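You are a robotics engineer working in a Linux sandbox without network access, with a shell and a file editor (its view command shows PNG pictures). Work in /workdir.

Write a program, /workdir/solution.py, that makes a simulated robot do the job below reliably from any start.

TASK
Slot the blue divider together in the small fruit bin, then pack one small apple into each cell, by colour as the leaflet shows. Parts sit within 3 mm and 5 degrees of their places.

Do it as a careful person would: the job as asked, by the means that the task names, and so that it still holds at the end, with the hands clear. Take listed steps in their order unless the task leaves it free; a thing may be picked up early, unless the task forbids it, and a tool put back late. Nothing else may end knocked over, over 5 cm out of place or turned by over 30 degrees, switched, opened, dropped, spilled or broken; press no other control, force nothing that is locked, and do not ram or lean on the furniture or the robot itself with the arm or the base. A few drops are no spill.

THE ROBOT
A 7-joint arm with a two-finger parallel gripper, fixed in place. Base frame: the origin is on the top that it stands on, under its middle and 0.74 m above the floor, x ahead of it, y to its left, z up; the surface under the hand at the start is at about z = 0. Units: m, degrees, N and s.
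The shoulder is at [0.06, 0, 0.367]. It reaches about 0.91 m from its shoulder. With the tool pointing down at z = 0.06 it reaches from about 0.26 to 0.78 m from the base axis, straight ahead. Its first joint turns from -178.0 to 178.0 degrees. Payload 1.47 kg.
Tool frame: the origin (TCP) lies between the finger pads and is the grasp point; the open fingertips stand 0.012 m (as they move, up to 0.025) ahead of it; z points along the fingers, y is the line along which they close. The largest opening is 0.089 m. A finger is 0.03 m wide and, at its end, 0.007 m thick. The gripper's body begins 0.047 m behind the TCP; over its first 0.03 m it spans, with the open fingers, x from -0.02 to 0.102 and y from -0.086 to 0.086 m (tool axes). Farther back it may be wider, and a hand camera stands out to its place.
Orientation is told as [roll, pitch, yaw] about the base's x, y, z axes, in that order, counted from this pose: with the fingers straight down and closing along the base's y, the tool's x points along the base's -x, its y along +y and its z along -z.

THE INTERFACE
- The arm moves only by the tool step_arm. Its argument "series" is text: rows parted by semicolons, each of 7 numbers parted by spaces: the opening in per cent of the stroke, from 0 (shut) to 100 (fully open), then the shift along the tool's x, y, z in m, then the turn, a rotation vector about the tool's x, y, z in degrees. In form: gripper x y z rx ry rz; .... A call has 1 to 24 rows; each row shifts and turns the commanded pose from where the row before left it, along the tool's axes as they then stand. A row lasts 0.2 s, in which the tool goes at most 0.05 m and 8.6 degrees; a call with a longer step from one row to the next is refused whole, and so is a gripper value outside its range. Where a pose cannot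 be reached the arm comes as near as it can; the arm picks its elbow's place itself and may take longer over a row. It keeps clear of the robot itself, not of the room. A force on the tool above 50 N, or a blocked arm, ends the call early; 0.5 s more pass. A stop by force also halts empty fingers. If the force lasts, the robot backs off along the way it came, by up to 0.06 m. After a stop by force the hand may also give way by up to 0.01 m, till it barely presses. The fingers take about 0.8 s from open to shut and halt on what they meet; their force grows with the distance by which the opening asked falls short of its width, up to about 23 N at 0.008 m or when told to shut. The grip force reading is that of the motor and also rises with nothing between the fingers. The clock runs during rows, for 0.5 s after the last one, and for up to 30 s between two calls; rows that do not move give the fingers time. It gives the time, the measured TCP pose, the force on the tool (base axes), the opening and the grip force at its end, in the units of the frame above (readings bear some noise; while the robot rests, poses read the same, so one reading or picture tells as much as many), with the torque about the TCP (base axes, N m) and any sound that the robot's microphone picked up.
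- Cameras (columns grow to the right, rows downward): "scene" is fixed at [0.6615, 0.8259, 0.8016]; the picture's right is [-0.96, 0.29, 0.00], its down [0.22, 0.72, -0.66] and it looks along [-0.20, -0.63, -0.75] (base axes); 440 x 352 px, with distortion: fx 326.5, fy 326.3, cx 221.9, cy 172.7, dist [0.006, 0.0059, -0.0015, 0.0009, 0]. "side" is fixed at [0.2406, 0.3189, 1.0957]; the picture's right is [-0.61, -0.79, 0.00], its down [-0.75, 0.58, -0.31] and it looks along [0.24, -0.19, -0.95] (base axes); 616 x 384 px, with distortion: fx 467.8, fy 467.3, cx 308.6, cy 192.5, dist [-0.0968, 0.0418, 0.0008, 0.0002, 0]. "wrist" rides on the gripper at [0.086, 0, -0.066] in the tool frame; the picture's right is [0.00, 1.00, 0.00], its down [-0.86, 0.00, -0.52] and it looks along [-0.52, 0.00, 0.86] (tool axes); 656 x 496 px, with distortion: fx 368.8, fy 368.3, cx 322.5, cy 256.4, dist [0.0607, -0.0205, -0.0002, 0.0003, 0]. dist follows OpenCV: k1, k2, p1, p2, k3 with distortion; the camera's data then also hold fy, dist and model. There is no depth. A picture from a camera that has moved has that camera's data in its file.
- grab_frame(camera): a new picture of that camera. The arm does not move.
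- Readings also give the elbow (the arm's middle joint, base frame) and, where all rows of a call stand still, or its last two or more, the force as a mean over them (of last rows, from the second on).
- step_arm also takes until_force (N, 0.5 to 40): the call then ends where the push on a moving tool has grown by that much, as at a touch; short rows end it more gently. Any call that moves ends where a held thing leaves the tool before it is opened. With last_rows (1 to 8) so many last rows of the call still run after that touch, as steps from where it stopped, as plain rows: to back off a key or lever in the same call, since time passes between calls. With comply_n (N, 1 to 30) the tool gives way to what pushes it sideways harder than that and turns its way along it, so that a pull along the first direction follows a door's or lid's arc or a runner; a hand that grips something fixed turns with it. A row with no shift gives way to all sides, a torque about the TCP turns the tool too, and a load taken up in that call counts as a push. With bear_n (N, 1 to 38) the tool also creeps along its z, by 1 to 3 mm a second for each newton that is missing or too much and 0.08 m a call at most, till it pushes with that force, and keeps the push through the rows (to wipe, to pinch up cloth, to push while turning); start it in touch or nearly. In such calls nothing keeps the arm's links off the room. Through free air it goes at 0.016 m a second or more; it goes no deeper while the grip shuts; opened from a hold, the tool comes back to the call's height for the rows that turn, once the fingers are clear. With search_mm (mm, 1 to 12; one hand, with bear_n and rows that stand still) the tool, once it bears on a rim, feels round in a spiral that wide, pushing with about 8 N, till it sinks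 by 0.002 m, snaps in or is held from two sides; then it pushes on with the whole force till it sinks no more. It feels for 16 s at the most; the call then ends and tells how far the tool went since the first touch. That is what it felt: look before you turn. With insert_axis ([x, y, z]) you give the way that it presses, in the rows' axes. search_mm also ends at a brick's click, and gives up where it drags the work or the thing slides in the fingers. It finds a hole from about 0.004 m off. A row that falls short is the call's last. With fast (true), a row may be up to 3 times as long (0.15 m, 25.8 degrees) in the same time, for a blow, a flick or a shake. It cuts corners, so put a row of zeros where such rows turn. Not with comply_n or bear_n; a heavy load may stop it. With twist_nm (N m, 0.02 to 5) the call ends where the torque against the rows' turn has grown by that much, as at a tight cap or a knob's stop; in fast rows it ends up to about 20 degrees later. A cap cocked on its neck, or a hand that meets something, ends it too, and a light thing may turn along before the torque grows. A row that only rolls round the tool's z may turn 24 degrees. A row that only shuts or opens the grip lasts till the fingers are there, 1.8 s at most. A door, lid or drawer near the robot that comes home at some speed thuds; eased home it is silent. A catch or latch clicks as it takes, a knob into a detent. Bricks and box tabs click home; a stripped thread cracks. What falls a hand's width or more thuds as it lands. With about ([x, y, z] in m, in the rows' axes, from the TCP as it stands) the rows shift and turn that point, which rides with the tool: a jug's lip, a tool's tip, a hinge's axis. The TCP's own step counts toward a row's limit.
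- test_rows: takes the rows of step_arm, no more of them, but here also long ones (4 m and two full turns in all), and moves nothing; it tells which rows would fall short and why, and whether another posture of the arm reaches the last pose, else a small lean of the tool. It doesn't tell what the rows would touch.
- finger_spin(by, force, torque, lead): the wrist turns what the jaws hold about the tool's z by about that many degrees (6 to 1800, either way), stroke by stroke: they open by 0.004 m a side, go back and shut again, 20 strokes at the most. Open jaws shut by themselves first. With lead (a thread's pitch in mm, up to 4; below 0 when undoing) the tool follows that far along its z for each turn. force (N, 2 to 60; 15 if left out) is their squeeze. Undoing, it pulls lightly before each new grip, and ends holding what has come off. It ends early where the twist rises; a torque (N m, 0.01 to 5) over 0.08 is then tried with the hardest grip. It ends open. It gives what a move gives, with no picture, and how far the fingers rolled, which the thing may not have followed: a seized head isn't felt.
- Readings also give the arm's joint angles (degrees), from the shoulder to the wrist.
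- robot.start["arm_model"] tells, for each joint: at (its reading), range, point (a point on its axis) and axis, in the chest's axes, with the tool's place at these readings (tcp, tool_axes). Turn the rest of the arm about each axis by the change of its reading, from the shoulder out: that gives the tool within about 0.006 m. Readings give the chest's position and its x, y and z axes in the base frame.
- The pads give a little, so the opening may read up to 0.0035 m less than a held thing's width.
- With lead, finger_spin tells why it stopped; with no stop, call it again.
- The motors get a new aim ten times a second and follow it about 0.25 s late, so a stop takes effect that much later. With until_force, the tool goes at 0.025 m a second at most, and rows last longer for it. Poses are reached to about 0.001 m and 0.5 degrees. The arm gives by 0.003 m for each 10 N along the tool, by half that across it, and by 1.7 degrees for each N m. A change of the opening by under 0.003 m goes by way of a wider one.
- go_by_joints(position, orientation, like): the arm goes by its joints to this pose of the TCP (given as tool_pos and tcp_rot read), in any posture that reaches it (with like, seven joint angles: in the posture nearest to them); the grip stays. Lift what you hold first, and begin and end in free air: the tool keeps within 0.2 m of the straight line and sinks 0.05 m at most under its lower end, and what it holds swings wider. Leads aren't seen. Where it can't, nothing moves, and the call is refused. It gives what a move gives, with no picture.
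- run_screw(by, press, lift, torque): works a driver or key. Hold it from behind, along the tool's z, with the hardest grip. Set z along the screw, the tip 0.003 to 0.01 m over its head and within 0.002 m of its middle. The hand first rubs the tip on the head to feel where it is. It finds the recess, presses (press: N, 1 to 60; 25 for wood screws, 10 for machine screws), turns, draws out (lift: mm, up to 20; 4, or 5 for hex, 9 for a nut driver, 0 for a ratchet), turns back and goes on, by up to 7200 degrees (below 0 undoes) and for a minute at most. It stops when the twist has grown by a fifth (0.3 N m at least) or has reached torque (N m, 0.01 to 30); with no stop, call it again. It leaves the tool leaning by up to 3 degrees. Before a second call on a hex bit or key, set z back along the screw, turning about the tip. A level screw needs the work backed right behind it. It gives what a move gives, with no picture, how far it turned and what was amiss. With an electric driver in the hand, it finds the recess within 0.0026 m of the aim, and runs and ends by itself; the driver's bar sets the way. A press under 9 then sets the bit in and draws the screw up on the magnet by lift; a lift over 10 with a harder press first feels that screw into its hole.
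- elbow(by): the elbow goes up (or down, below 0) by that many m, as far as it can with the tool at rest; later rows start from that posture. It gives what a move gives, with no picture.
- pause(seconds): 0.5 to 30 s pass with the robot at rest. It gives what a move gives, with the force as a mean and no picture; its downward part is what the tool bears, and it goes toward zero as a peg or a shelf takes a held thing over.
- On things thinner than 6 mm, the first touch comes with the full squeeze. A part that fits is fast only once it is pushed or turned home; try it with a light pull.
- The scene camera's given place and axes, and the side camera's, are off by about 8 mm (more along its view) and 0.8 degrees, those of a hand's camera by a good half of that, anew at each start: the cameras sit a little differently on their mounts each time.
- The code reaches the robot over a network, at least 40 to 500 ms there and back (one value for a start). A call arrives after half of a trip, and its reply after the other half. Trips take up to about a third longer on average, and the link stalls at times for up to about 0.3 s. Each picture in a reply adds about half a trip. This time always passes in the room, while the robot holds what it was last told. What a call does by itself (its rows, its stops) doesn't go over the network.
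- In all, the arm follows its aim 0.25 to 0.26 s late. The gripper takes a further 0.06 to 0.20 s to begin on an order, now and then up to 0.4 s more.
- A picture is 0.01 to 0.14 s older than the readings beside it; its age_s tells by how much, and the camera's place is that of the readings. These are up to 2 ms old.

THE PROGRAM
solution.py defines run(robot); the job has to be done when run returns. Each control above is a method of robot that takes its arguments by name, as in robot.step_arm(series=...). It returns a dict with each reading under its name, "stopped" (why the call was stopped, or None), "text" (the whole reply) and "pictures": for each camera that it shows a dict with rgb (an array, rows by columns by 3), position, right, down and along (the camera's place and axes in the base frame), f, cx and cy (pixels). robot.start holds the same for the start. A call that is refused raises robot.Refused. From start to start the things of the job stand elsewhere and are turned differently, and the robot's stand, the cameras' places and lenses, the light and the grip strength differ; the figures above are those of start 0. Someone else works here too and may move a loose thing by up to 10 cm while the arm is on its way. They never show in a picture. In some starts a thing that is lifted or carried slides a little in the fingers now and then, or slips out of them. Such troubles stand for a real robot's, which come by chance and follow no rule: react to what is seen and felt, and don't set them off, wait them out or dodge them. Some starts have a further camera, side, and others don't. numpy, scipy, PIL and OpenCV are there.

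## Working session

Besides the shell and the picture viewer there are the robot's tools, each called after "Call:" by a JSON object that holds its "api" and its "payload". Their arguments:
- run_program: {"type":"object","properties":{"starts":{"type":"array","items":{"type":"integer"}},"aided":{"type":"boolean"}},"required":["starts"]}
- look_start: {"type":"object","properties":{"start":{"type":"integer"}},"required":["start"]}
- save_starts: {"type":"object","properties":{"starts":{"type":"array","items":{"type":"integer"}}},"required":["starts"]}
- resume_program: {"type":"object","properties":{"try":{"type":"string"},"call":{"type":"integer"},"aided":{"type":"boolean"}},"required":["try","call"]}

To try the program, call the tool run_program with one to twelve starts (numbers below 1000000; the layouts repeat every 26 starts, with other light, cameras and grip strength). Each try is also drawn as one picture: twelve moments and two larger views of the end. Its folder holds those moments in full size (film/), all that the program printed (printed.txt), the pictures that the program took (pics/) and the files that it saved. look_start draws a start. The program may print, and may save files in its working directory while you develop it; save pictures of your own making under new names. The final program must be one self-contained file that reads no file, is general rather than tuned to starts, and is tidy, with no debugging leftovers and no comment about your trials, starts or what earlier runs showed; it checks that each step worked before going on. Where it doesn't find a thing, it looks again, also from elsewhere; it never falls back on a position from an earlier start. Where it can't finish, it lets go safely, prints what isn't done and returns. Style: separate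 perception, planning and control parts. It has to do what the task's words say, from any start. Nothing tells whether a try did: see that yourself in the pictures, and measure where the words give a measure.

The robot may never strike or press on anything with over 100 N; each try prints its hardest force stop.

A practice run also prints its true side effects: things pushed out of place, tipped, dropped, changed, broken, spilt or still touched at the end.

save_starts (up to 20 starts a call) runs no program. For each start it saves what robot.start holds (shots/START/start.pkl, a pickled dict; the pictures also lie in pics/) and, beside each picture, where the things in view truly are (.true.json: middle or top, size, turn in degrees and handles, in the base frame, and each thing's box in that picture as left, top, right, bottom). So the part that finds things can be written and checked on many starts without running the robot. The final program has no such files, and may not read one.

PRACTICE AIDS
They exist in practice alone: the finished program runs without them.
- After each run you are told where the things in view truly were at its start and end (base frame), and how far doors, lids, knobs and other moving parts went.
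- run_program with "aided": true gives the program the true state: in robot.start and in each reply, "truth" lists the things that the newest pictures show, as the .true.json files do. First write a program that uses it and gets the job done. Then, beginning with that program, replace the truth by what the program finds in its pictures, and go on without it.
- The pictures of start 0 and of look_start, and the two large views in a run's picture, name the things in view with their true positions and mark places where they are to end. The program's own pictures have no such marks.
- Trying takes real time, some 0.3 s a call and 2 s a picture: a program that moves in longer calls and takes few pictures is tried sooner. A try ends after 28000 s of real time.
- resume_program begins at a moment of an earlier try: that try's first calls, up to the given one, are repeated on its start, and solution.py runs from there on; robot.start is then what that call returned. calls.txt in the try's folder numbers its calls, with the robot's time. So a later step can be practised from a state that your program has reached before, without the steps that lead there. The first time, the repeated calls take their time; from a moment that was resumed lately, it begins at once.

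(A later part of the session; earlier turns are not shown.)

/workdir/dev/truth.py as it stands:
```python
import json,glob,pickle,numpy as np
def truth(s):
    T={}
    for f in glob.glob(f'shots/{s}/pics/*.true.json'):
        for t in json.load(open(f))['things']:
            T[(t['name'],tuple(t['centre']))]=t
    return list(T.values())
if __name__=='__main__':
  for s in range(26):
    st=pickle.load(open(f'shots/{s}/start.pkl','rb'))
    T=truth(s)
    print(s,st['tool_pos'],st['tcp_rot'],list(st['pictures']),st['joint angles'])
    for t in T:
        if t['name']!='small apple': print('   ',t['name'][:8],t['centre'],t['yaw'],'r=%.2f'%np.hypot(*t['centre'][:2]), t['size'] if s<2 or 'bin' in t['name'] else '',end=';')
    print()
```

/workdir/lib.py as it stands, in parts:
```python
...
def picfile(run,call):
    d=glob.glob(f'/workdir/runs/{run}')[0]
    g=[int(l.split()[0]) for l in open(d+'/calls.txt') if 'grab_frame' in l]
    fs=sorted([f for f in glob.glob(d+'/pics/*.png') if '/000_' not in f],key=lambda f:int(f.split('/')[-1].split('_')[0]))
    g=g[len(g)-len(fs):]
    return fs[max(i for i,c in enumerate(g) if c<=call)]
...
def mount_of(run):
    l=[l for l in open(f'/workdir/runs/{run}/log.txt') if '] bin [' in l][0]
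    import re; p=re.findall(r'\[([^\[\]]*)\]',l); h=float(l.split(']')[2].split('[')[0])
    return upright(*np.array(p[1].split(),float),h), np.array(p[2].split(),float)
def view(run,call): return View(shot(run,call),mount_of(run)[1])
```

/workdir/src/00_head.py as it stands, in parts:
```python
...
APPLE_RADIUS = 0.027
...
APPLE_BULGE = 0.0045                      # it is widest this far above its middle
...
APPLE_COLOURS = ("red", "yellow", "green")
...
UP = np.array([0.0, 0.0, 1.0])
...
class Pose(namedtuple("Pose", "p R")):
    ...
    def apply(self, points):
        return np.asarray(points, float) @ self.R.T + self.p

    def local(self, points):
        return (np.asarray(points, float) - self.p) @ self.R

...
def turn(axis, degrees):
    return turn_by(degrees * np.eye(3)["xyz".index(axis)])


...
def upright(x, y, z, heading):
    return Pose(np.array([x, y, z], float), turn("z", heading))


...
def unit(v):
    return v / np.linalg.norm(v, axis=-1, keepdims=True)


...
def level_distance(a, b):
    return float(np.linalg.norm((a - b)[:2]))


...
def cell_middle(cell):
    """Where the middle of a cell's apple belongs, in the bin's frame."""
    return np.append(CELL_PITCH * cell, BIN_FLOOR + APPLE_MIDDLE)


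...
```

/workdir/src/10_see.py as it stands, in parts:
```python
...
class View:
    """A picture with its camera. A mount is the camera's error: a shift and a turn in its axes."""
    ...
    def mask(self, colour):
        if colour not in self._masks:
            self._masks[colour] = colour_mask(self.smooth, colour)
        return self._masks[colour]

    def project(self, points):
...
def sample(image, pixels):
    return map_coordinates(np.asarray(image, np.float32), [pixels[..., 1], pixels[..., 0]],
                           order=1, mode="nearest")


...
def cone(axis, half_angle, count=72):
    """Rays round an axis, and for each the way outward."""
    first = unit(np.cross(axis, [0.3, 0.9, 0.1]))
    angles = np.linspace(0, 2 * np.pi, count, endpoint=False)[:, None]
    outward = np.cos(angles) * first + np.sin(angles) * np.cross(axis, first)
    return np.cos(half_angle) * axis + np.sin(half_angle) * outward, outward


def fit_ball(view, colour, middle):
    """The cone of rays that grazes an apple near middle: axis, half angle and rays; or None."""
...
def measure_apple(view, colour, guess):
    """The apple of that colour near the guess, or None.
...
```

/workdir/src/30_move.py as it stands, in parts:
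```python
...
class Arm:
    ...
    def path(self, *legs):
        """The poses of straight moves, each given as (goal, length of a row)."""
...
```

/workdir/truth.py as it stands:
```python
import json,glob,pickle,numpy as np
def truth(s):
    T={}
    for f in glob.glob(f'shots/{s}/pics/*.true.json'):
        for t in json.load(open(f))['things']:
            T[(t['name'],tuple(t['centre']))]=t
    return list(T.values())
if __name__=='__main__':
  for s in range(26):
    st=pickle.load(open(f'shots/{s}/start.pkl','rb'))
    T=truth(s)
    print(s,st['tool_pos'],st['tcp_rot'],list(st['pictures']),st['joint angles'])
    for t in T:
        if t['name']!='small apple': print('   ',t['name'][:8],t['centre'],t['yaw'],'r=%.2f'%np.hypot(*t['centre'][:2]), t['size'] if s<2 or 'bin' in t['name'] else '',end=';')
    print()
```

View /tmp/m.png

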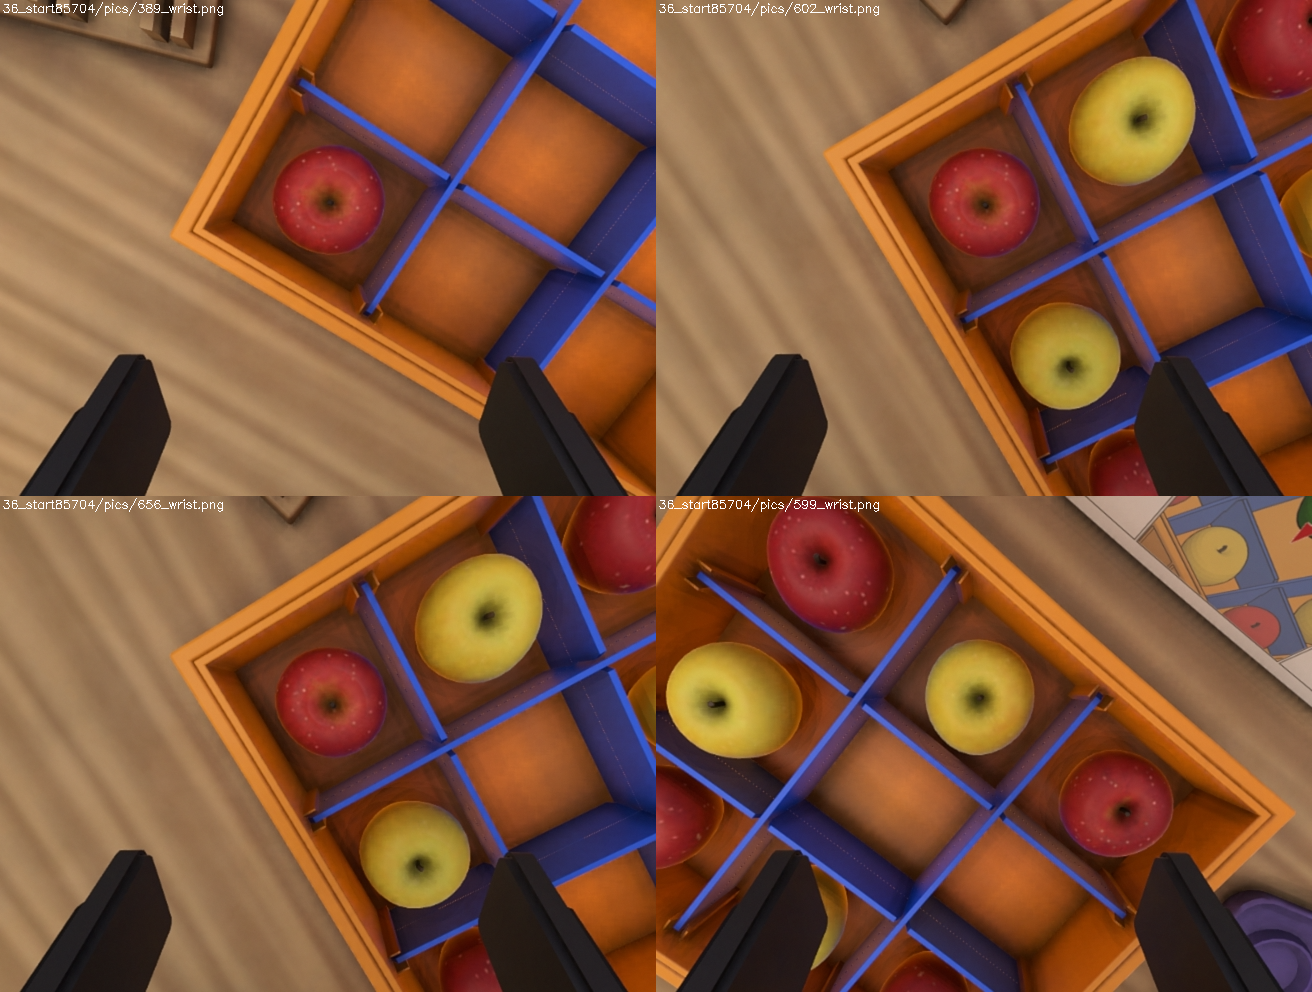

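```bash
cd /workdir && grep -n "def find_edges" -A32 src/10_see.py; grep -n "class View" -A95 src/10_see.py | sed -n 1,120p
```

```text
111:def find_edges(view, channel, pixels, normals, reach, least_step):
112-    """Where the channel falls most steeply along each normal, and whether that is a clear edge."""
113-    offsets = np.arange(-reach - 1, reach + 1.01, 0.25)
114-    lines = pixels[:, None] + offsets[None, :, None] * normals[:, None]
115-    profile = sample(channel, lines)
116-    fall = profile[:, :-8] - profile[:, 8:]
117-    best = fall.argmax(1)
118-    rows = np.arange(len(best))
119-    near = np.abs(np.arange(fall.shape[1]) - best[:, None]) <= 6
120-    weight = np.maximum(fall - 0.6 * fall[rows, best][:, None], 0) * near + 1e-9
121-    offset = (weight * offsets[4:-4]).sum(1) / weight.sum(1)
122-    clear = (view.inside(lines, 1).all(1) & (fall[rows, best] > least_step)
123-             & (best > 0) & (best < fall.shape[1] - 1))
124-    return pixels + offset[:, None] * normals, clear
125-
126-
127-def main_axis(points):
128-    return np.linalg.svd(points - points.mean(0), full_matrices=False)[2][0]
129-
130-
131-class Outline:
132-    """The outline of a patch of pixels, to be compared with that of a convex shape.
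133-
134-    Where the patch meets the picture's border or a hidden part, the shape may go on.
135-    """
136-
137-    def __init__(self, view, pixels, hidden, grow=0.0):
138-        self.view = view
139-        angles = np.arange(72) * np.pi / 36
140-        self.directions = np.column_stack([np.cos(angles), np.sin(angles)])
141-        seen = view.inside(pixels, 2) & (sample(cv2.dilate(hidden.astype(np.uint8), np.ones((9, 9))), pixels) == 0)
142-        extent = pixels @ self.directions.T
143-        self.extent = extent.max(0) + grow
28:class View:
29-    """A picture with its camera. A mount is the camera's error: a shift and a turn in its axes."""
30-
31-    def __init__(self, picture, mount=None):
32-        self.rgb = np.asarray(picture["rgb"], np.float32)
33-        self.smooth = cv2.GaussianBlur(self.rgb, (0, 0), 0.8)
34-        self.size = np.array(self.rgb.shape[1::-1])
35-        self.focal = np.array([picture["f"], picture.get("fy", picture["f"])], float)
36-        self.centre = np.array([picture["cx"], picture["cy"]], float)
37-        self.distortion = np.array(picture.get("dist", np.zeros(5)), float)
38-        axes = np.column_stack([picture["right"], picture["down"], picture["along"]])
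39-        self.told = Pose(np.array(picture["position"], float), Rotation.from_matrix(axes).as_matrix())
40-        self.set_mount(np.zeros(6) if mount is None else mount)
41-        self._masks = {}
42-
43-    def set_mount(self, mount):
44-        self.camera = self.told @ Pose(mount[:3], turn_by(mount[3:]))
45-
46-    def mask(self, colour):
47-        if colour not in self._masks:
48-            self._masks[colour] = colour_mask(self.smooth, colour)
49-        return self._masks[colour]
50-
51-    def project(self, points):
52-        seen = self.camera.local(points)
53-        x, y = np.moveaxis(np.clip(seen[..., :2] / np.maximum(seen[..., 2:], 1e-4), -1.5, 1.5), -1, 0)
54-        k1, k2, p1, p2, k3 = self.distortion
55-        rr = x * x + y * y
56-        gain = 1 + rr * (k1 + rr * (k2 + rr * k3))
57-        bent = [x * gain + 2 * p1 * x * y + p2 * (rr + 2 * x * x),
58-                y * gain + 2 * p2 * x * y + p1 * (rr + 2 * y * y)]
59-        return np.stack(bent, -1) * self.focal + self.centre
60-
61-    def rays(self, pixels):
62-        flat = (np.asarray(pixels, float).reshape(-1, 1, 2) - self.centre) / self.focal
63-        straight = cv2.undistortPoints(flat, np.eye(3), self.distortion)[:, 0]
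64-        return unit(np.column_stack([straight, np.ones(len(straight))])) @ self.camera.R.T
65-
66-    def on_level(self, pixels, z):
67-        """Where the pixels' rays meet the height z; far away for rays that never do."""
68-        rays = self.rays(pixels)
69-        return self.camera.p + rays * ((z - self.camera.p[2]) / np.minimum(rays[:, 2:], -1e-3))
70-
71-    def inside(self, pixels, margin=0):
72-        return ((pixels >= margin) & (pixels <= self.size - 1 - margin)).all(-1)
73-
74-    def unbent(self, points):
75-        """Where the points would be in a picture without distortion."""
76-        seen = self.camera.local(points)
77-        return self.focal * seen[..., :2] / np.maximum(seen[..., 2:], 1e-4)
78-
79-    @functools.cached_property
80-    def plate(self):
81-        """The part of the picture that the robot's plate may take up."""
82-        rows, columns = np.arange(0, self.size[1], 4), np.arange(0, self.size[0], 4)
83-        pixels = grid(rows, columns)[:, ::-1] + 1.5
84-        gaps = [box_distance(self.on_level(pixels, z), PLATE) for z in np.linspace(PLATE[0][2], PLATE[1][2], 5)]
85-        gaps = np.min(gaps, axis=0).reshape(len(rows), len(columns))
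86-        return cv2.resize(gaps, tuple(self.size.tolist())) < 0.008
87-
88-    def pixels_per_metre(self, point):
89-        return self.focal[0] / max(self.camera.local(point)[2], 1e-3)
90-
91-    def share(self, colour, points):
92-        """The share of the points in view that show the colour; None if most are out of view."""
93-        pixels = self.project(points)
94-        seen = self.inside(pixels)
95-        return float(sample(self.mask(colour), pixels[seen]).mean()) if seen.mean() > 0.5 else None
96-
97-
98-def sample(image, pixels):
99-    return map_coordinates(np.asarray(image, np.float32), [pixels[..., 1], pixels[..., 0]],
100-                           order=1, mode="nearest")
101-
102-
103-def blobs(mask, least_area):
104-    """The pixels of each connected patch of the mask, largest first."""
105-    _, labels, stats, _ = cv2.connectedComponentsWithStats(mask.astype(np.uint8))
106-    areas = stats[1:, cv2.CC_STAT_AREA]
107-    return [np.argwhere(labels == i + 1)[:, ::-1].astype(float)
108-            for i in np.argsort(-areas) if areas[i] >= least_area]
109-
110-
111-def find_edges(view, channel, pixels, normals, reach, least_step):
112-    """Where the channel falls most steeply along each normal, and whether that is a clear edge."""
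113-    offsets = np.arange(-reach - 1, reach + 1.01, 0.25)
114-    lines = pixels[:, None] + offsets[None, :, None] * normals[:, None]
115-    profile = sample(channel, lines)
116-    fall = profile[:, :-8] - profile[:, 8:]
117-    best = fall.argmax(1)
118-    rows = np.arange(len(best))
119-    near = np.abs(np.arange(fall.shape[1]) - best[:, None]) <= 6
120-    weight = np.maximum(fall - 0.6 * fall[rows, best][:, None], 0) * near + 1e-9
121-    offset = (weight * offsets[4:-4]).sum(1) / weight.sum(1)
122-    clear = (view.inside(lines, 1).all(1) & (fall[rows, best] > least_step)
123-             & (best > 0) & (best < fall.shape[1] - 1))
```

```bash
cd /workdir && cat > /tmp/a1.py <<'EOF'
import sys; sys.path.insert(0,'/workdir')
from lib import *
run='036_start85704'; B,_=mount_of(run); tiles=[]
for call in (343,547,600,660):
    v=view(run,call); g=B.apply(cell_middle((-1,-1)))
    axis,h,rays=fit_ball(v,'red',g+APPLE_BULGE*UP); c=v.project(g[None]+APPLE_BULGE*UP)[0]
    x0,y0=int(c[0])-80,int(c[1])-80
    im=cv2.resize(np.clip(v.rgb,0,255).astype(np.uint8)[y0:y0+160,x0:x0+160,::-1],None,fx=3,fy=3)
    mk=cv2.resize(v.mask('red').astype(np.uint8)[y0:y0+160,x0:x0+160]*255,None,fx=3,fy=3); mk=cv2.cvtColor(mk,8)
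    for p in v.project(v.camera.p+rays):
        cv2.circle(im,(int((p[0]-x0+.5)*3),int((p[1]-y0+.5)*3)),2,(0,255,0),-1)
    tiles.append(np.vstack([im,mk])); print(len(rays), B.local(measure_apple(v,'red',g).middle)-cell_middle((-1,-1)))
cv2.imwrite('/tmp/m.png',np.hstack(tiles))
EOF
python3 /tmp/a1.py
```

```text
47 [-0.0016  0.0013 -0.    ]
43 [-0.0015  0.0014 -0.    ]
57 [ 0.0001  0.0037 -0.    ]
60 [ 0.0012  0.0018 -0.    ]
```

View /tmp/m.png

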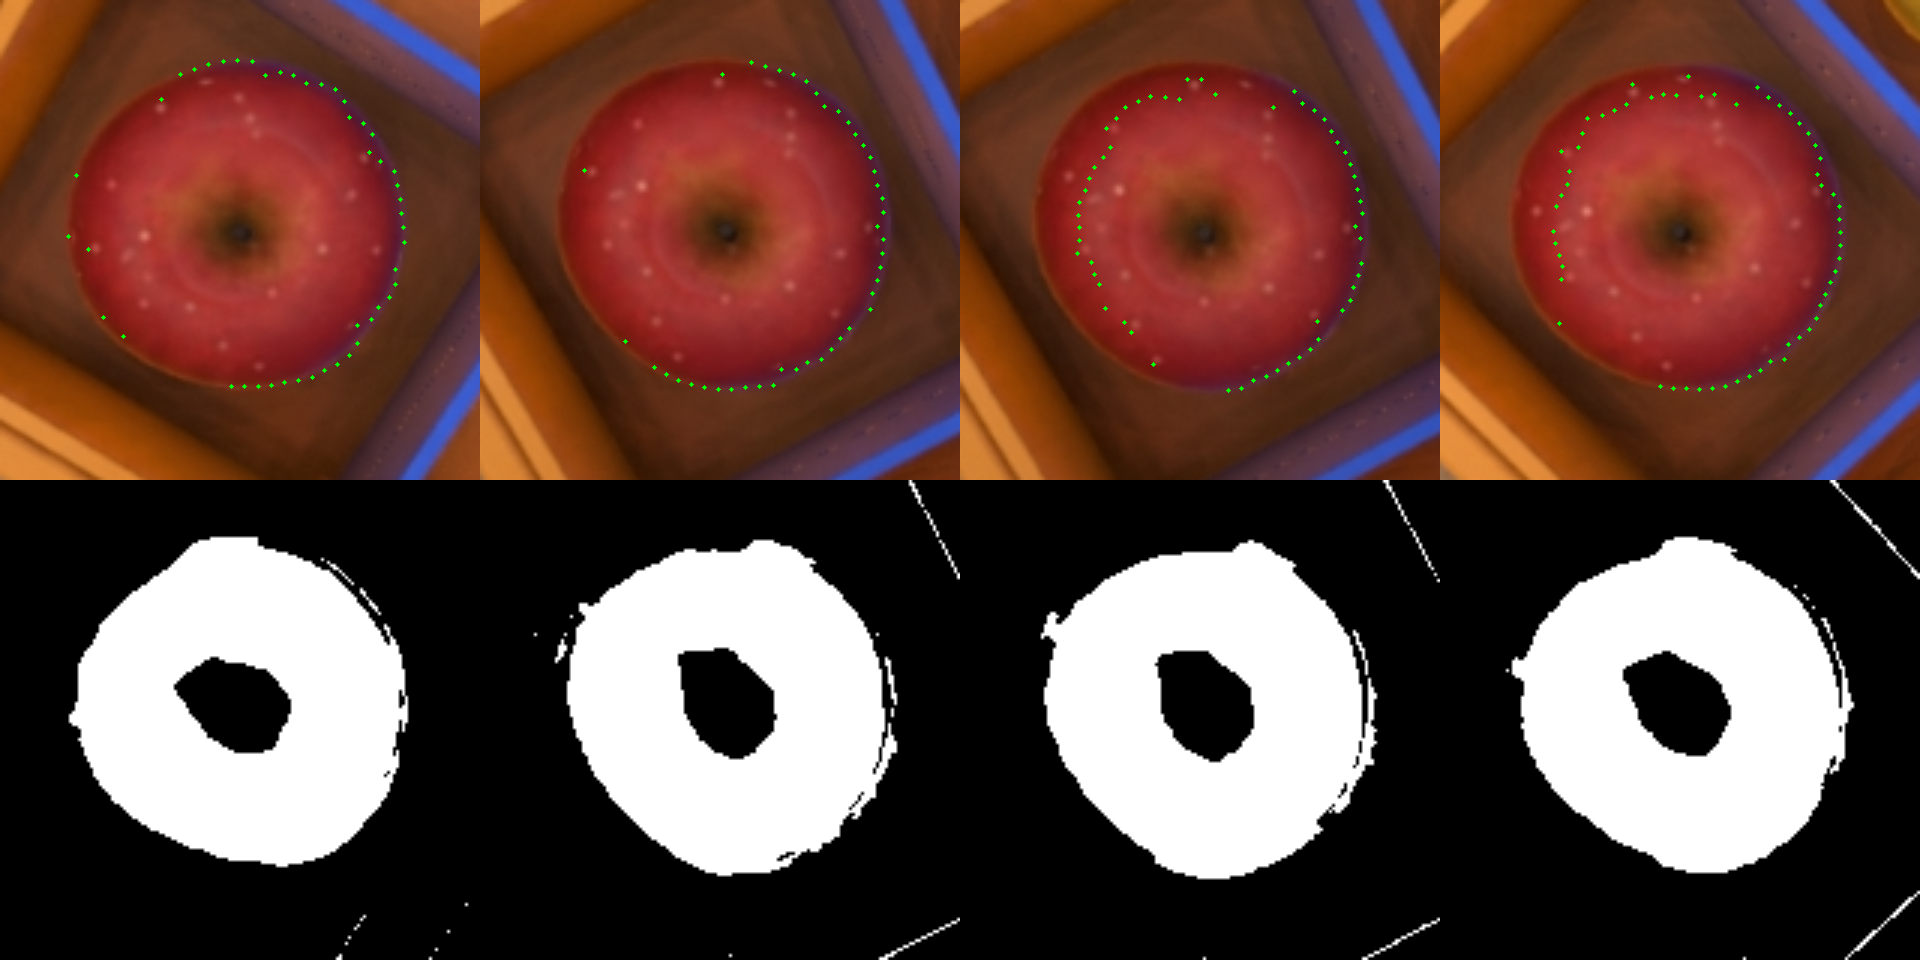

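```bash
cd /workdir && ls runs/036_start85704/pics | head -8; ls runs/036_start85704; ls runs/036_start85704/pics | wc -l; ls runs | tr '\n' ' '; cat runs/036_start85704/pics/389_wrist.json | head -c 700
```

```text
000_scene.json
000_scene.png
000_side.json
000_side.png
000_wrist.json
000_wrist.png
005_wrist.json
005_wrist.png
calls.txt
film
film.png
log.txt
pics
printed.txt
solution.py
342
003_start2 004_start2 005_start0 006_start0 007_start0 007_start26 007_start52 009_start2 010_start2 010_start27 010_start32 010_start41 010_start59 010_start63 011_start2 011_start27 011_start41 011_start59 012_start0 013_start0 014_start15 014_start18 014_start2 014_start4 015_start2 016_start18 016_start26 016_start27 016_start31 016_start39 016_start4 017_start31 019_start31 020_start52001 020_start52002 020_start52004 020_start52005 020_start52010 020_start52013 020_start52015 020_start52016 020_start52020 020_start52021 020_start52023 020_start52025 021_start52026 021_start52033 021_start52035 021_start52037 021_start52039 021_start52040 021_start52041 021_start52045 021_start52046 021_start52048 021_start52050 021_start52051 022_start52054 022_start52055 022_start52057 022_start52059 022_start52063 022_start52074 023_start52055 024_start52055 025_start52054 026_start52059 027_start52057 027_start52061 027_start52063 027_start52067 027_start52074 027_start52077 028_start52063 029_start52063 030_start52057 031_start52077 032_start52080 032_start52081 032_start52086 032_start52090 033_start52090 034_start52090 035_start78000 035_start78963 035_start79926 035_start80889 035_start81852 035_start82815 035_start83778 035_start84741 036_start85704 036_start86667 036_start87630 036_start88593 036_start90013 036_start90287 036_start90548 036_start90796 {"position": [0.4772, -0.2078, 0.2306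], "right": [-0.8657, -0.5004, 0.0018], "down": [-0.494, 0.8551, 0.1576], "along": [-0.0804, 0.1355, -0.9875], "f": 368.8, "cx": 322.5, "cy": 256.4, "fy": 368.3, "dist": [0.0607, -0.0205, -0.0002, 0.0003, 0], "model": "radial", "age_s": 0.039}
```

```bash
cd /workdir && cat > dev/appleset.py <<'EOF'
import sys,re,glob,pickle; sys.path.insert(0,'/workdir')
from lib import *
from truth import truth
def nums(s): return np.array(s.split(),float)
D=[]
for d in sorted(glob.glob('/workdir/runs/0[23]*')):
    run=d.split('/')[-1]
    if run[:3] not in ('020','021','022','027','032','035','036'): continue
    try: B,m=mount_of(run)
    except Exception: continue
    T=np.array([t['centre'] for t in truth(int(run.split('start')[1])%26) if t['name']=='small apple'])
    for l in open(d+'/log.txt'):
        g=re.match(r'\[(\d+) \d+s\] (.*)',l)
        if not g: continue
        call,t=int(g[1]),g[2]
        if t.startswith('bin moved'):
            k=re.match(r'bin moved \[(.*)\] (.*)',t); B=B@upright(*nums(k[1])/1000,float(k[2]))
        k=re.match(r'close \((.*), (.*)\) \[(.*)\] apple-truth \[(.*)\]',t)
        if k:
            cell=(int(k[1]),int(k[2])); p=B.apply(cell_middle(cell)+nums(k[3])/1000); tr=p-nums(k[4])/1000
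            col=['green','yellow','red'][abs(cell[0])+abs(cell[1])]
            D.append(('packed',run,picfile(run,call),m,col,tr,p))
        k=re.match(r'apple (red|yellow|green) \[(.*)\]',t)
        if k:
            p=nums(k[2]); tr=T[np.argmin(np.linalg.norm(T-p,axis=1))]
            if np.linalg.norm(tr-p)<0.012: D.append(('loose',run,picfile(run,call),m,k[1],tr,p))
pickle.dump(D,open('/tmp/appleset.pkl','wb'))
for kind in ('packed','loose'):
    for col in APPLE_COLOURS:
        e=np.array([level_distance(x[5],x[6]) for x in D if x[0]==kind and x[4]==col])*1000
        print(kind,col,len(e),np.percentile(e,[50,90,97,100]))
EOF
python3 dev/appleset.py
```

```text
Traceback (most recent call last):
  File "/workdir/dev/appleset.py", line 20, in <module>
    cell=(int(k[1]),int(k[2])); p=B.apply(cell_middle(cell)+nums(k[3])/1000); tr=p-nums(k[4])/1000
                                          ~~~~~~~~~~~~~~~~~^~~~~~~~~~~~~~~~
ValueError: operands could not be broadcast together with shapes (3,) (2,) 
```

```bash
cd /workdir && sed -i 's|cell_middle(cell)+nums(k\[3\])/1000|cell_middle(cell)+np.append(nums(k[3]),0)[:3]/1000|; s|tr=p-nums(k\[4\])/1000|tr=p-np.append(nums(k[4]),0)[:3]/1000|' dev/appleset.py && python3 dev/appleset.py
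```

```text
packed red 280 [1.5283 2.7353 4.4592 5.3834]
packed yellow 226 [1.1497 1.8095 2.1496 2.6459]
packed green 48 [0.5787 1.0136 1.223  1.306 ]
loose red 163 [1.1705 1.8028 2.0653 2.3345]
loose yellow 154 [0.8972 1.4662 1.8147 1.9209]
loose green 36 [0.689  1.2603 1.543  1.772 ]
```

```bash
cd /workdir && cat > /tmp/a2.py <<'EOF'
import sys; sys.path.insert(0,'/workdir')
from lib import *
D=pickle.load(open('/tmp/appleset.pkl','rb'))
def load(x):
    d=json.load(open(x[2][:-3]+'json')); d['rgb']=cv2.imread(x[2])[...,::-1].copy(); return View(d,x[3])
def trace_outline(view,axis,half_angle,cap=0.25,span=0.3):
    eye=view.camera.p; n=72
    px=half_angle*view.focal[0]
    scales=1+np.arange(-span*px,span*px,0.5)/px
    rays=np.stack([cone(axis,half_angle*s,n)[0] for s in scales],1)
    pixels=view.project(eye+rays)
    logs=np.log(view.smooth+12)
    prof=np.stack([sample(logs[...,k],pixels) for k in range(3)],-1)
    step=np.linalg.norm(prof[:,4:]-prof[:,:-4],axis=-1)
    step=step/(step+cap)
    rays=rays[:,2:-2]
    # closed path
    total=np.zeros(step.shape[1]); back=[]
    idx=np.arange(step.shape[1]); pen=0.04*(idx[:,None]-idx)**2*1.0
    for row in np.vstack([step,step,step]):
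        c=total[None,:]-pen; back.append(c.argmax(1)); total=c.max(1)+row
    k=total.argmax(); path=[]
    for b in back[::-1]:
        path.append(k); k=b[k]
    path=np.array(path[::-1])[n:2*n]
    return rays[np.arange(n),path], step[np.arange(n),path]
def circle(axis,half_angle,rays):
    outward=cone(axis,half_angle)[1]
    fit = least_squares(lambda v: np.arccos(np.clip(rays @ unit(axis + v[:2] @ outward[[0, 18]]), -1, 1)) - v[2],
                            [0, 0, half_angle], loss="cauchy", f_scale=0.05 * half_angle)
    return unit(axis + fit.x[:2] @ outward[[0, 18]]), fit.x[2], fit.fun
def new(view,colour,guess):
    ball=fit_ball(view,colour,guess+APPLE_BULGE*UP)
    if ball is None: return None
    axis,h,_=ball
    h=np.arcsin(APPLE_RADIUS/np.linalg.norm(guess+APPLE_BULGE*UP-view.camera.p))
    rays,st=trace_outline(view,axis,h)
    axis,h,res=circle(axis,h,rays)
    distance = (guess[2] + APPLE_BULGE - view.camera.p[2]) / min(axis[2], -1e-3)
    return view.camera.p + distance * axis - APPLE_BULGE * UP, rays, res/h, distance*np.sin(h)
if __name__=='__main__':
    R=[]
    for i,x in enumerate(D):
        v=load(x); g=x[6].copy(); g[2]=0.0305 if x[0]=='packed' else x[6][2]
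        o=new(v,x[4],g)
        R.append(None if o is None else (o[0],np.std(o[2]),o[3]))
    pickle.dump(R,open('/tmp/a2.pkl','wb'))
    for kind in ('packed','loose'):
        for col in APPLE_COLOURS:
            e=np.array([(level_distance(x[5],x[6]),level_distance(x[5],r[0]),r[1]/10,r[2]) for x,r in zip(D,R) if x[0]==kind and x[4]==col and r])*1000
            print(kind,col,len(e),np.percentile(e[:,0],[50,90,97,100]),np.percentile(e[:,1],[50,90,97,100]),'res%',np.percentile(e[:,2],[50,100]),'r',np.percentile(e[:,3],[0,50,100]))
EOF
time python3 /tmp/a2.py
```

```text
packed red 262 [1.5283 2.7314 4.4148 5.3834] [1.2145 2.0106 2.5252 3.4757] res% [1.7755 3.8358] r [24.823  26.9033 27.8231]
packed yellow 210 [1.1736 1.8201 2.1509 2.6459] [0.7561 1.2982 1.7382 3.4195] res% [1.6165 4.4223] r [26.9421 27.6724 27.9749]
packed green 46 [0.6025 1.0173 1.2276 1.306 ] [0.7148 1.1628 1.2161 1.389 ] res% [1.6694 2.2019] r [27.0987 27.604  27.8095]
loose red 163 [1.1705 1.8028 2.0653 2.3345] [1.0502 1.8173 2.0571 2.2382] res% [1.3822 2.2622] r [26.1277 26.5987 26.9875]
loose yellow 154 [0.8972 1.4662 1.8147 1.9209] [0.851  1.3561 1.685  1.8519] res% [1.5906 5.2174] r [26.8533 27.6889 27.8807]
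loose green 36 [0.689  1.2603 1.543  1.772 ] [0.746  1.3029 1.5481 1.8568] res% [1.6264 1.9232] r [27.2913 27.4013 27.4667]
real	0m41.493s
user	0m37.582s
sys	0m3.445s
```

```bash
cd /workdir && cat > /tmp/a3.py <<'EOF'
import sys; sys.path.insert(0,'/workdir')
from lib import *
from truth import truth
from collections import defaultdict
D=pickle.load(open('/tmp/appleset.pkl','rb')); R=pickle.load(open('/tmp/a2.pkl','rb'))
print(Counter(x[1][:3] for x,r in zip(D,R) if r is None))
G=defaultdict(list); Rn=defaultdict(list)
for x,r in zip(D,R):
    if x[0]!='loose' or r is None: continue
    T=[t for t in truth(int(x[1].split('start')[1])%26) if t['name']=='small apple']
    i=int(np.argmin([np.linalg.norm(t['centre']-x[5]) for t in T])); t=T[i]
    e=(r[0]-x[5])*1000; G[x[4],tuple(t['size']) if 'size' in t else 0].append((e@turn('z',t['yaw']))[:2]); Rn[x[1]].append(e[:2])
for k in sorted(G): print(k,len(G[k]),np.mean(G[k],0),np.std(G[k],0))
print(T[0])
for k in Rn: print(k,np.mean(Rn[k],0).round(1),np.std(Rn[k],0).round(1))
EOF
python3 /tmp/a3.py
```

```text
Counter({'032': 35, '020': 1})
('green', (0.051, 0.055, 0.05)) 36 [0.4813 0.2363] [0.5028 0.5095]
('red', (0.053, 0.054, 0.049)) 163 [ 0.766  -0.6005] [0.539  0.5327]
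('yellow', (0.052, 0.056, 0.052)) 154 [ 0.436  -0.4241] [0.5016 0.5173]
{'name': 'small apple', 'centre': [0.137, -0.133, 0.03], 'size': [0.052, 0.056, 0.052], 'yaw': 67.0, 'tilt': 0, 'foot_top_z': [0.004, 0.056], 'box': [274, 121, 289, 138]}
020_start52001 [ 0.8 -0.4] [0.6 0.8]
020_start52002 [-0.2  0.3] [0.5 0.6]
020_start52004 [ 0.2 -0.1] [0.6 0.6]
020_start52005 [-0.4 -0.2] [0.7 0.4]
020_start52010 [0.1 0.5] [0.6 0.9]
020_start52016 [-0.1  0.7] [0.6 0.7]
020_start52020 [-0.1  0.8] [0.5 0.5]
020_start52021 [-0.   0.5] [0.5 0.6]
020_start52023 [0.4 0.1] [0.7 0.6]
021_start52026 [-0.5  0. ] [0.6 0.7]
021_start52035 [0.1 0.2] [0.6 0.6]
021_start52039 [0.7 0.4] [0.5 0.6]
021_start52040 [-0.1 -0.2] [0.5 0.6]
021_start52041 [-0.1 -0.1] [0.4 0.7]
021_start52045 [0.1 0.1] [0.6 0.8]
021_start52046 [-0.2  1. ] [0.5 0.7]
021_start52051 [-0.6  0.2] [0.5 0.8]
027_start52057 [-0.   0.4] [0.6 0.7]
027_start52061 [-0.5  0.4] [0.6 0.6]
027_start52067 [0.4 0.6] [0.5 0.8]
027_start52074 [-0.2  0.3] [0.5 0.7]
027_start52077 [-0.4 -0.4] [0.4 0.8]
032_start52081 [0.8 0.4] [0.5 0.6]
032_start52086 [ 0.9 -0.2] [0.7 0.6]
032_start52090 [-0.5 -0. ] [0.8 0.5]
035_start78000 [-0.6  0.1] [0.6 0.7]
035_start79926 [ 0.3 -0.4] [0.5 0.6]
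035_start80889 [ 0.3 -0. ] [0.5 0.5]
035_start81852 [0.4 0.5] [0.9 0.8]
035_start82815 [0.6 0.5] [0.7 0.5]
035_start83778 [-0.4  0.5] [0.6 0.6]
035_start84741 [ 0.3 -0. ] [0.4 0.6]
036_start85704 [0.8 0.3] [0.6 0.6]
036_start86667 [-0.8  0.4] [0.7 0.7]
036_start87630 [0.2 0.3] [0.6 0.8]
036_start88593 [ 0.7 -0.2] [0.3 0.7]
036_start90013 [0.7 0.4] [0.7 0.8]
036_start90287 [-0.2  0.6] [0.4 0.7]
036_start90548 [-0.  -0.1] [0.6 0.8]
036_start90796 [-0.2  0.3] [0.5 0.7]
```

```bash
cd /workdir && cat > dev/finalerr.py <<'EOF'
import sys,re,glob; sys.path.insert(0,'/workdir')
from lib import *
def nums(s): return np.append(np.array(s.split(),float),0)[:2]
A=[];F=[]
for d in sorted(sum([glob.glob('/workdir/runs/%s*'%a) for a in sys.argv[1:]],[])):
    run=d.split('/')[-1]
    try: B,m=mount_of(run)
    except Exception: continue
    last={}; first={}; n=0
    for l in open(d+'/log.txt'):
        k=re.search(r'close \((.*), (.*)\) \[(.*)\] apple-truth \[(.*)\]',l)
        n+='gripped apple' in l
        if k:
            c=k[1],k[2]; last[c]=np.linalg.norm(nums(k[3])-nums(k[4])@B.R[:2,:2]); first.setdefault(c,last[c])
    print(run,n,np.sort(list(last.values()))[-3:].round(1),'first',np.sort(list(first.values()))[-3:].round(1)); A+=last.values(); F+=first.values()
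print(np.percentile(A,[50,90,97,100]),'first',np.percentile(F,[50,90,97,100]))
EOF
python3 dev/finalerr.py 035 036
```

```text
035_start78000 10 [1.6 2.  2.4] first [1.6 2.  2.4]
035_start78963 0 [] first []
035_start79926 14 [1.3 1.4 1.6] first [1.9 2.2 3. ]
035_start80889 21 [1.1 1.2 2.2] first [2.4 3.2 5.1]
035_start81852 12 [1.6 1.8 2. ] first [1.6 2.  2.7]
035_start82815 12 [1.5 1.5 1.9] first [1.5 1.9 2.5]
035_start83778 13 [1.1 1.4 2.6] first [2.1 2.6 2.7]
035_start84741 12 [1.  1.3 1.4] first [1.1 1.3 1.4]
036_start85704 17 [1.8 1.9 2.3] first [1.6 1.7 1.9]
036_start86667 12 [1.8 1.8 2.3] first [1.8 1.8 2.3]
036_start87630 12 [1.1 1.3 1.7] first [1.3 1.7 1.8]
036_start88593 20 [2.5 2.6 3.1] first [1.8 2.1 2.8]
036_start90013 13 [1.2 1.5 1.7] first [2.1 2.4 3.5]
036_start90287 14 [1.8 1.8 1.8] first [1.7 1.8 1.8]
036_start90548 16 [1.  1.8 1.9] first [1.9 2.1 2.2]
036_start90796 13 [1.7 1.8 2.7] first [1.4 1.6 1.7]
[1.1249 1.8768 2.5033 3.127 ] first [1.2283 2.2942 2.8373 5.0883]
```

```bash
cd /workdir && grep -E "close|gripped apple|settled" runs/036_start88593/log.txt | cut -c1-130 | awk '/settled/{next}{print}' | head -70; grep -E "bin moved" runs/036_start88593/log.txt | cut -c1-100 | tail -24
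```

```text
[210 394s] gripped apple 0.0535 [ 0.0869  0.     14.0434] polar [26.8576  0.6706  0.043  -3.1424  0.      0.    ]
[231 428s] close (-1, -1) [ 3.1788 -0.7361 -0.    ] apple-truth [ 4.2813 -0.9472  0.9566]
[237 442s] gripped apple 0.0526 [ 1.5811  0.     13.0434] polar [41.4739  0.2963  0.044  85.644   0.      0.    ]
[255 473s] close (-1, -1) [ 0.4746 -2.6679 -0.    ] apple-truth [ 2.6167 -0.1088  0.9566]
[259 482s] gripped apple 0.0538 [-1.5039  0.     13.3434] polar [ 41.6443   0.2945   0.044  -94.1787   0.       0.    ]
[276 508s] close (-1, -1) [-0.2152  0.791  -0.    ] apple-truth [2.7844 0.2131 0.9566]
[284 525s] gripped apple 0.0543 [-0.4268  0.     13.2434] polar [ 13.2585   0.6283   0.043  -16.7415   0.       0.    ]
[304 557s] close (-1, 1) [-0.5642 -1.1167 -0.    ] apple-truth [ 0.5777 -1.7197  0.9566]
[313 575s] gripped apple 0.0525 [ 0.0405  0.     14.0002] polar [ 18.5204   0.7208   0.0434 -11.4796   0.9951  -4.9   ]
[330 606s] close (1, -1) [ 0.577  -0.9658 -0.    ] apple-truth [-0.5256  0.4735  0.9566]
[339 622s] gripped apple 0.0524 [ 0.4958  0.     12.3434] polar [12.2697  0.7071  0.043   2.2697  0.      0.    ]
[355 648s] close (1, 1) [ 0.098  -3.3466 -0.    ] apple-truth [ 1.2988 -2.6603  0.9566]
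[361 659s] gripped apple 0.0532 [-0.902   0.     13.6434] polar [ 44.007    0.5287   0.044  -21.8473   0.       0.    ]
[378 685s] close (1, 1) [ 0.4787  0.6299 -0.    ] apple-truth [ 0.7873 -1.8727  0.9566]
[387 699s] gripped apple 0.0536 [-0.9744  0.     13.0434] polar [29.8007  0.5975  0.043  -0.1993  0.      0.    ]
[404 727s] close (-1, 0) [ 1.3514 -1.8682 -0.    ] apple-truth [ 0.899  -1.1688 -0.0434]
[410 740s] gripped apple 0.0503 [ 0.0253  0.     12.9434] polar [51.9036  0.3467  0.044  -3.8796  0.      0.    ]
[429 768s] close (-1, 0) [ 2.487   0.3804 -0.    ] apple-truth [ 1.7958 -0.9338 -0.0434]
[435 779s] gripped apple 0.0532 [ 0.0491  0.     13.3434] polar [ 52.0142   0.349    0.044  -83.7864   0.       0.    ]
[453 808s] close (-1, 0) [ 1.0744 -0.3889 -0.    ] apple-truth [ 0.2921 -0.7704 -0.0434]
[462 824s] gripped apple 0.0528 [-0.2949  0.     12.6434] polar [ 14.4968   0.5487   0.043  -15.5032   0.       0.    ]
[481 855s] close (0, -1) [ 0.4417 -0.8642 -0.    ] apple-truth [ 0.7763 -1.1383 -0.0434]
[490 872s] gripped apple 0.0536 [-0.4471  0.     11.8434] polar [20.2706  0.6449  0.043   0.2706  0.      0.    ]
[506 898s] close (0, 1) [ 1.5873 -0.7877 -0.    ] apple-truth [ 1.0904  0.4429 -0.0434]
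[511 908s] gripped apple 0.0535 [ 0.5758  0.     12.8434] polar [50.7885  0.4652  0.044  -4.9944  0.      0.    ]
[531 937s] close (0, 1) [ 1.3421 -2.3805 -0.    ] apple-truth [ 0.8809  0.3396 -0.0434]
[535 946s] gripped apple 0.0529 [-2.8645  0.     13.0434] polar [ 51.047    0.4649   0.044  -84.7637   0.       0.    ]
[550 972s] closer look at (0, 1)
[554 976s] close (0, 1) [ 1.524  -0.6302 -0.    ] apple-truth [ 1.7871 -0.2057 -0.0434]
[559 988s] gripped apple 0.0507 [ 0.6938  0.     13.0434] polar [50.8448  0.4653  0.044  95.0392  0.      0.    ]
[576 1016s] close (0, 1) [-0.0422 -1.0188 -0.    ] apple-truth [ 0.1423  1.487  -0.0434]
[585 1032s] gripped apple 0.0529 [-1.8359  0.     13.7333] polar [24.5288  0.7432  0.0437 -5.4712  0.9535 -9.9544]
[601 1058s] close (1, 0) [-0.3812 -2.5635 -0.    ] apple-truth [ 2.2279 -0.9935 -0.0434]
[605 1066s] gripped apple 0.0525 [ 0.8464  0.     12.9434] polar [ 36.7598   0.4846   0.044  -29.0428   0.       0.    ]
[621 1092s] close (1, 0) [ 0.8015 -0.4194 -0.    ] apple-truth [ 2.2743 -0.6076 -0.0434]
[630 1108s] gripped apple 0.0545 [ 0.3646  0.     13.9434] polar [22.4888  0.5681  0.043   2.4888  0.      0.    ]
[647 1135s] close (0, 0) [-1.0616 -1.8545 -0.    ] apple-truth [ 0.5424 -0.3498  0.9566]
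[652 1145s] gripped apple 0.0543 [-2.9746  0.     12.8434] polar [ 43.3514   0.4131   0.044  -12.4403   0.       0.    ]
[668 1169s] close (0, 0) [ 1.011  -1.1783 -0.    ] apple-truth [ 0.5531 -0.0226  0.9566]
[673 1181s] gripped apple 0.0536 [ 3.4378  0.     13.0434] polar [43.49    0.4127  0.044  87.6927  0.      0.    ]
[692 1212s] close (0, 0) [ 1.0574 -0.5329 -0.    ] apple-truth [ 0.3304 -1.2635  0.9566]
[101 187s] bin moved [0.0167 0.4825 0.    ] 0.03
[158 294s] bin moved [ 1.3218 -1.9502  0.    ] 0.1
[196 366s] bin moved [0.1838 0.2338 0.    ] -0.02
[202 379s] bin moved [-0.1602 -0.2758  0.    ] -0.01
[228 422s] bin moved [-0.0028 -0.018   0.    ] 0.01
[252 467s] bin moved [-0.1564  0.0413  0.    ] -0.01
[274 505s] bin moved [ 0.1629 -0.0287  0.    ] 0.03
[301 553s] bin moved [-0.0577  0.0405  0.    ] 0.01
[328 603s] bin moved [-0.0916 -0.0975  0.    ] -0.02
[353 645s] bin moved [0.0593 0.2692 0.    ] 0.02
[376 682s] bin moved [ 0.3933 -0.1477  0.    ] -0.07
[402 725s] bin moved [-0.0159 -0.0815  0.    ] 0.0
[426 764s] bin moved [-0.018  -0.0895  0.    ] 0.02
[450 804s] bin moved [-0.1679  0.0698  0.    ] -0.01
[478 849s] bin moved [0.2299 0.2317 0.    ] 0.0
[503 894s] bin moved [-0.069  -0.6072  0.    ] -0.01
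[529 935s] bin moved [-0.0375  0.5156  0.    ] 0.03
[550 972s] bin moved [-0.1348 -0.2934  0.    ] -0.01
[574 1014s] bin moved [-0.0891  0.2492  0.    ] 0.01
[599 1055s] bin moved [0.3904 0.1109 0.    ] -0.01
[619 1089s] bin moved [0.0996 0.1224 0.    ] 0.0
[645 1133s] bin moved [-0.0948 -0.179   0.    ] -0.01
[666 1167s] bin moved [-0.9332  0.5422  0.    ] 0.01
[690 1209s] bin moved [ 0.7026 -0.9636  0.    ] -0.0
```

```bash
cd /workdir && sed -n 1,27p src/10_see.py; sed -n 150,300p src/10_see.py
```

```text
# ======================================================================================
# Perception
# ======================================================================================

DBG, SIZES = [], []  # DEV
Strip = namedtuple("Strip", "kind pose stray", defaults=[False])   # stray: not standing in the rack
Apple = namedtuple("Apple", "colour middle outline")   # outline: level offsets from the middle


def colour_mask(rgb, colour):
    r, g, b = np.moveaxis(np.asarray(rgb, np.float32) + 1.0, -1, 0)
    if colour == "orange":
        return (g > 0.40 * r) & (g < 0.77 * r + 25 * (r > 250)) & (b < 0.62 * g) & (b < 0.45 * r) & (r > 60)
    if colour == "red":
        return (g < 0.52 * r) & (b > 0.62 * g) & (b < 0.6 * r) & (r > 45)
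    if colour == "yellow":
        return (g > 0.75 * r + 22 * (r > 250)) & (g < 1.12 * r) & (b < 0.57 * g) & (r > 75)
    if colour == "green":
        return (g > 1.12 * r) & (b < 0.6 * g) & (g > 55)
    if colour == "blue":
        deep = (b > 1.9 * r) & (b > 1.45 * g) & (b > 40)
        return deep | ((b > 1.25 * r) & (b > 1.25 * g) & (g > 0.96 * r) & (b > 125))
    if colour == "bluish":
        return ((b > 1.3 * r + 3) & (b > 1.3 * g + 3)) | colour_mask(rgb, "blue")
    raise ValueError(colour)


        """By how many pixels the shape reaches past the patch, in each direction."""
        over = (self.view.project(corners) @ self.directions.T).max(0) - self.extent
        return np.where(self.known, over, np.minimum(over, 0))

    def border_errors(self, corners):
        """By how many pixels some of the patch's pixels lie outside the shape."""
        shape = self.view.unbent(corners)
        hull = shape[cv2.convexHull(shape.astype(np.float32), returnPoints=False)[:, 0]]
        normals = unit((np.roll(hull, -1, 0) - hull)[:, ::-1] * [1, -1])
        return ((self.border[:, None] - hull) * normals).sum(-1).max(1)


# ---- the bin -------------------------------------------------------------------------

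def spot_bin(view):
    """The bin's rough pose from its orange outline, or None."""
    mask = cv2.morphologyEx(view.mask("orange").astype(np.uint8), cv2.MORPH_OPEN, np.ones((3, 3)))
    divider = view.mask("blue") | view.mask("red") | view.mask("yellow") | view.mask("green")
    filled = cv2.morphologyEx(mask, cv2.MORPH_CLOSE, np.ones((15, 15))).astype(bool)
    best = None
    for pixels in blobs(mask.astype(bool) | (filled & divider), 600)[:2]:
        outline = Outline(view, pixels, view.plate, 0.5)
        middle = view.on_level(pixels.mean(0), BIN_RIM)[0]
        scale = view.pixels_per_metre(middle)
        for heading in range(0, 180, 30):
            fit = least_squares(
                lambda v: outline.errors(upright(v[0], v[1], 0, v[2]).apply(bin_corners())) / scale,
                [middle[0], middle[1], heading], loss="cauchy", f_scale=0.004, x_scale=[0.01, 0.01, 5])
            if np.median(np.abs(fit.fun)) < 0.012 and (best is None or fit.cost < best.cost):
                best = fit
    return None if best is None else upright(best.x[0], best.x[1], 0, best.x[2])


def align_on_bin(view, bin_pose):
    """The mount of a fixed camera that puts the bin, whose pose is known, where the view shows it."""
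    seen = spot_bin(view)
    if seen is None:
        return np.zeros(6)
    pixels = view.project(turned_like(seen, bin_pose).apply(bin_corners()))

    def errors(mount):
        view.set_mount(mount)
        off = view.project(bin_pose.apply(bin_corners())) - pixels
        return np.append(off.ravel() / 2, mount / ([0.01] * 3 + [0.8] * 3))

    return least_squares(errors, np.zeros(6), x_scale=[0.01] * 3 + [0.8] * 3).x


def rim_edges(view, pose, reach):
    """The rim's edges that face the camera cleanly, found near where the pose puts them.

    Gives the points in the bin's frame, the axis that each one's edge fixes, the pixels found,
    the edges' normals in the picture, and how many points were looked for.
    """
    eye = pose.local(view.camera.p)
    r, g, b = np.moveaxis(view.rgb, -1, 0)
    kinds = [(BIN_OUTER, BIN_RIM - 0.0003, r - b, 0.0, 25), (BIN_INNER, BIN_RIM + 0.0003, -g, 0.03, 15)]
    found, sought, lit = [], 0, view.smooth[..., 0] > 70
    kinds = kinds if reach <= 4 else kinds[:1]
    for (half, z, channel, inset, step), axis, side in itertools.product(kinds, (0, 1), SIDES):
        if side * eye[axis] > half[axis] - inset:
            continue
        points = np.full((40, 3), z)
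        points[:, axis] = side * half[axis]
        points[:, 1 - axis] = np.linspace(-0.9, 0.9, 40) * half[1 - axis]
        pixels = view.project(pose.apply(points))
        along = unit(view.project(pose.apply(points + 0.001 * np.eye(3)[1 - axis])) - pixels + 1e-9)
        outward = view.project(pose.apply(points + 0.001 * side * np.eye(3)[axis])) - pixels
        normals = unit(outward - (outward * along).sum(1, keepdims=True) * along + 1e-9)
        edges, clear = find_edges(view, channel, pixels, normals, reach, step)
        clear &= sample(view.mask("orange"), edges - 2.5 * normals) > 0.5
        sought += (view.inside(pixels, 8) & (sample(lit, pixels) > 0.5)).sum()
        found.append((points[clear], np.full(clear.sum(), axis), edges[clear], normals[clear]))
    return [np.concatenate(part) for part in zip(*found)] + [sought]


def rim_errors(view, pose, edges):
    points, _, pixels, normals, _ = edges
    return ((view.project(pose.apply(points)) - pixels) * normals).sum(1)


def rim_is_matched(view, pose, edges):
    good = np.abs(rim_errors(view, pose, edges)) < 1.0
    return good.sum() > 0.55 * edges[4] and min((good & (edges[1] == axis)).sum() for axis in (0, 1)) >= 12


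def bin_is_there(view, pose):
    """Whether what the view shows of the rim is where the pose puts it."""
    edges = rim_edges(view, pose, 4)
    good = np.abs(rim_errors(view, pose, edges)) < 2.5
    return good.sum() >= max(12, 0.3 * edges[4])


def fit_bin(view, guess):
    """The bin's exact pose from a guess that is a few millimetres off at most, or None."""
    v = np.array([guess.p[0], guess.p[1], guess.heading])

    def pose_of(v):
        return upright(v[0], v[1], guess.p[2], v[2])

    for reach in (12, 6, 3, 3):
        edges = rim_edges(view, pose_of(v), reach)
        start = v
        v = least_squares(lambda v: np.append(rim_errors(view, pose_of(v), edges), (v - start) / [0.01, 0.01, 4]),
                          v, loss="cauchy", f_scale=reach / 6, x_scale=[0.001, 0.001, 0.4]).x
    return pose_of(v) if rim_is_matched(view, pose_of(v), edges) else None


def calibrate_on_bin(views, guess):
    """The bin's pose and the hand camera's mount from several views of the bin, or None."""
    v = np.array([guess.p[0], guess.p[1], 0.0, guess.heading, 0, 0, 0, 0, 0, 0])
    spread = np.array([1, 1, 0.0002, 100] + [0.005] * 3 + [0.6] * 3)
    prior = v.copy()

    def mounted(v):
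        for view in views:
            view.set_mount(v[4:])
        return upright(*v[:4])

    def errors(v):
        pose = mounted(v)
        return np.concatenate([rim_errors(view, pose, e) for view, e in zip(views, edges)] + [(v - prior) / spread])

    for reach in (24, 14, 8, 3, 3):
        pose = mounted(v)
        edges = [rim_edges(view, pose, reach) for view in views]
        v = least_squares(errors, v, loss="cauchy", f_scale=reach / 6,
                          x_scale=[0.001] * 3 + [0.3] + [0.001] * 3 + [0.2] * 3).x
    pose = mounted(v)
    if all(rim_is_matched(view, pose, e) for view, e in zip(views, edges)):
        return pose, v[4:]
    return None


# ---- the leaflet ---------------------------------------------------------------------

def saturation(rgb):
    return 1 - (rgb.min(-1) + 8) / (rgb.max(-1) + 8)


def sheet_samples():
    """Points of the leaflet that are printed in colour, and points close by them that are blank."""
    square = np.array([place for place in grid(*[[-1, -0.5, 0, 0.5, 1]] * 2) if np.abs(place).max() == 1])
    pictures = ([(middle, SKETCH_SIDES) for middle in SKETCHES]
                + [(CLOSE_UP, np.diag(CLOSE_UP_HALF)), (PLAN, np.diag(PLAN_HALF))])
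    printed = np.vstack([middle + size * square @ sides for middle, sides in pictures for size in (0.45, 0.88)])
    near = np.vstack([middle + 1.14 * square @ sides for middle, sides in pictures])
    margins = np.vstack([grid([-0.204, 0.204], np.linspace(0.02, 0.29, 10)),
                         grid(np.linspace(-0.19, 0.19, 14), [0.146, 0.243]), grid(np.linspace(0.08, 0.19, 5), [0.29])])
    return on_sheet(printed), on_sheet(np.vstack([near, margins]))
```

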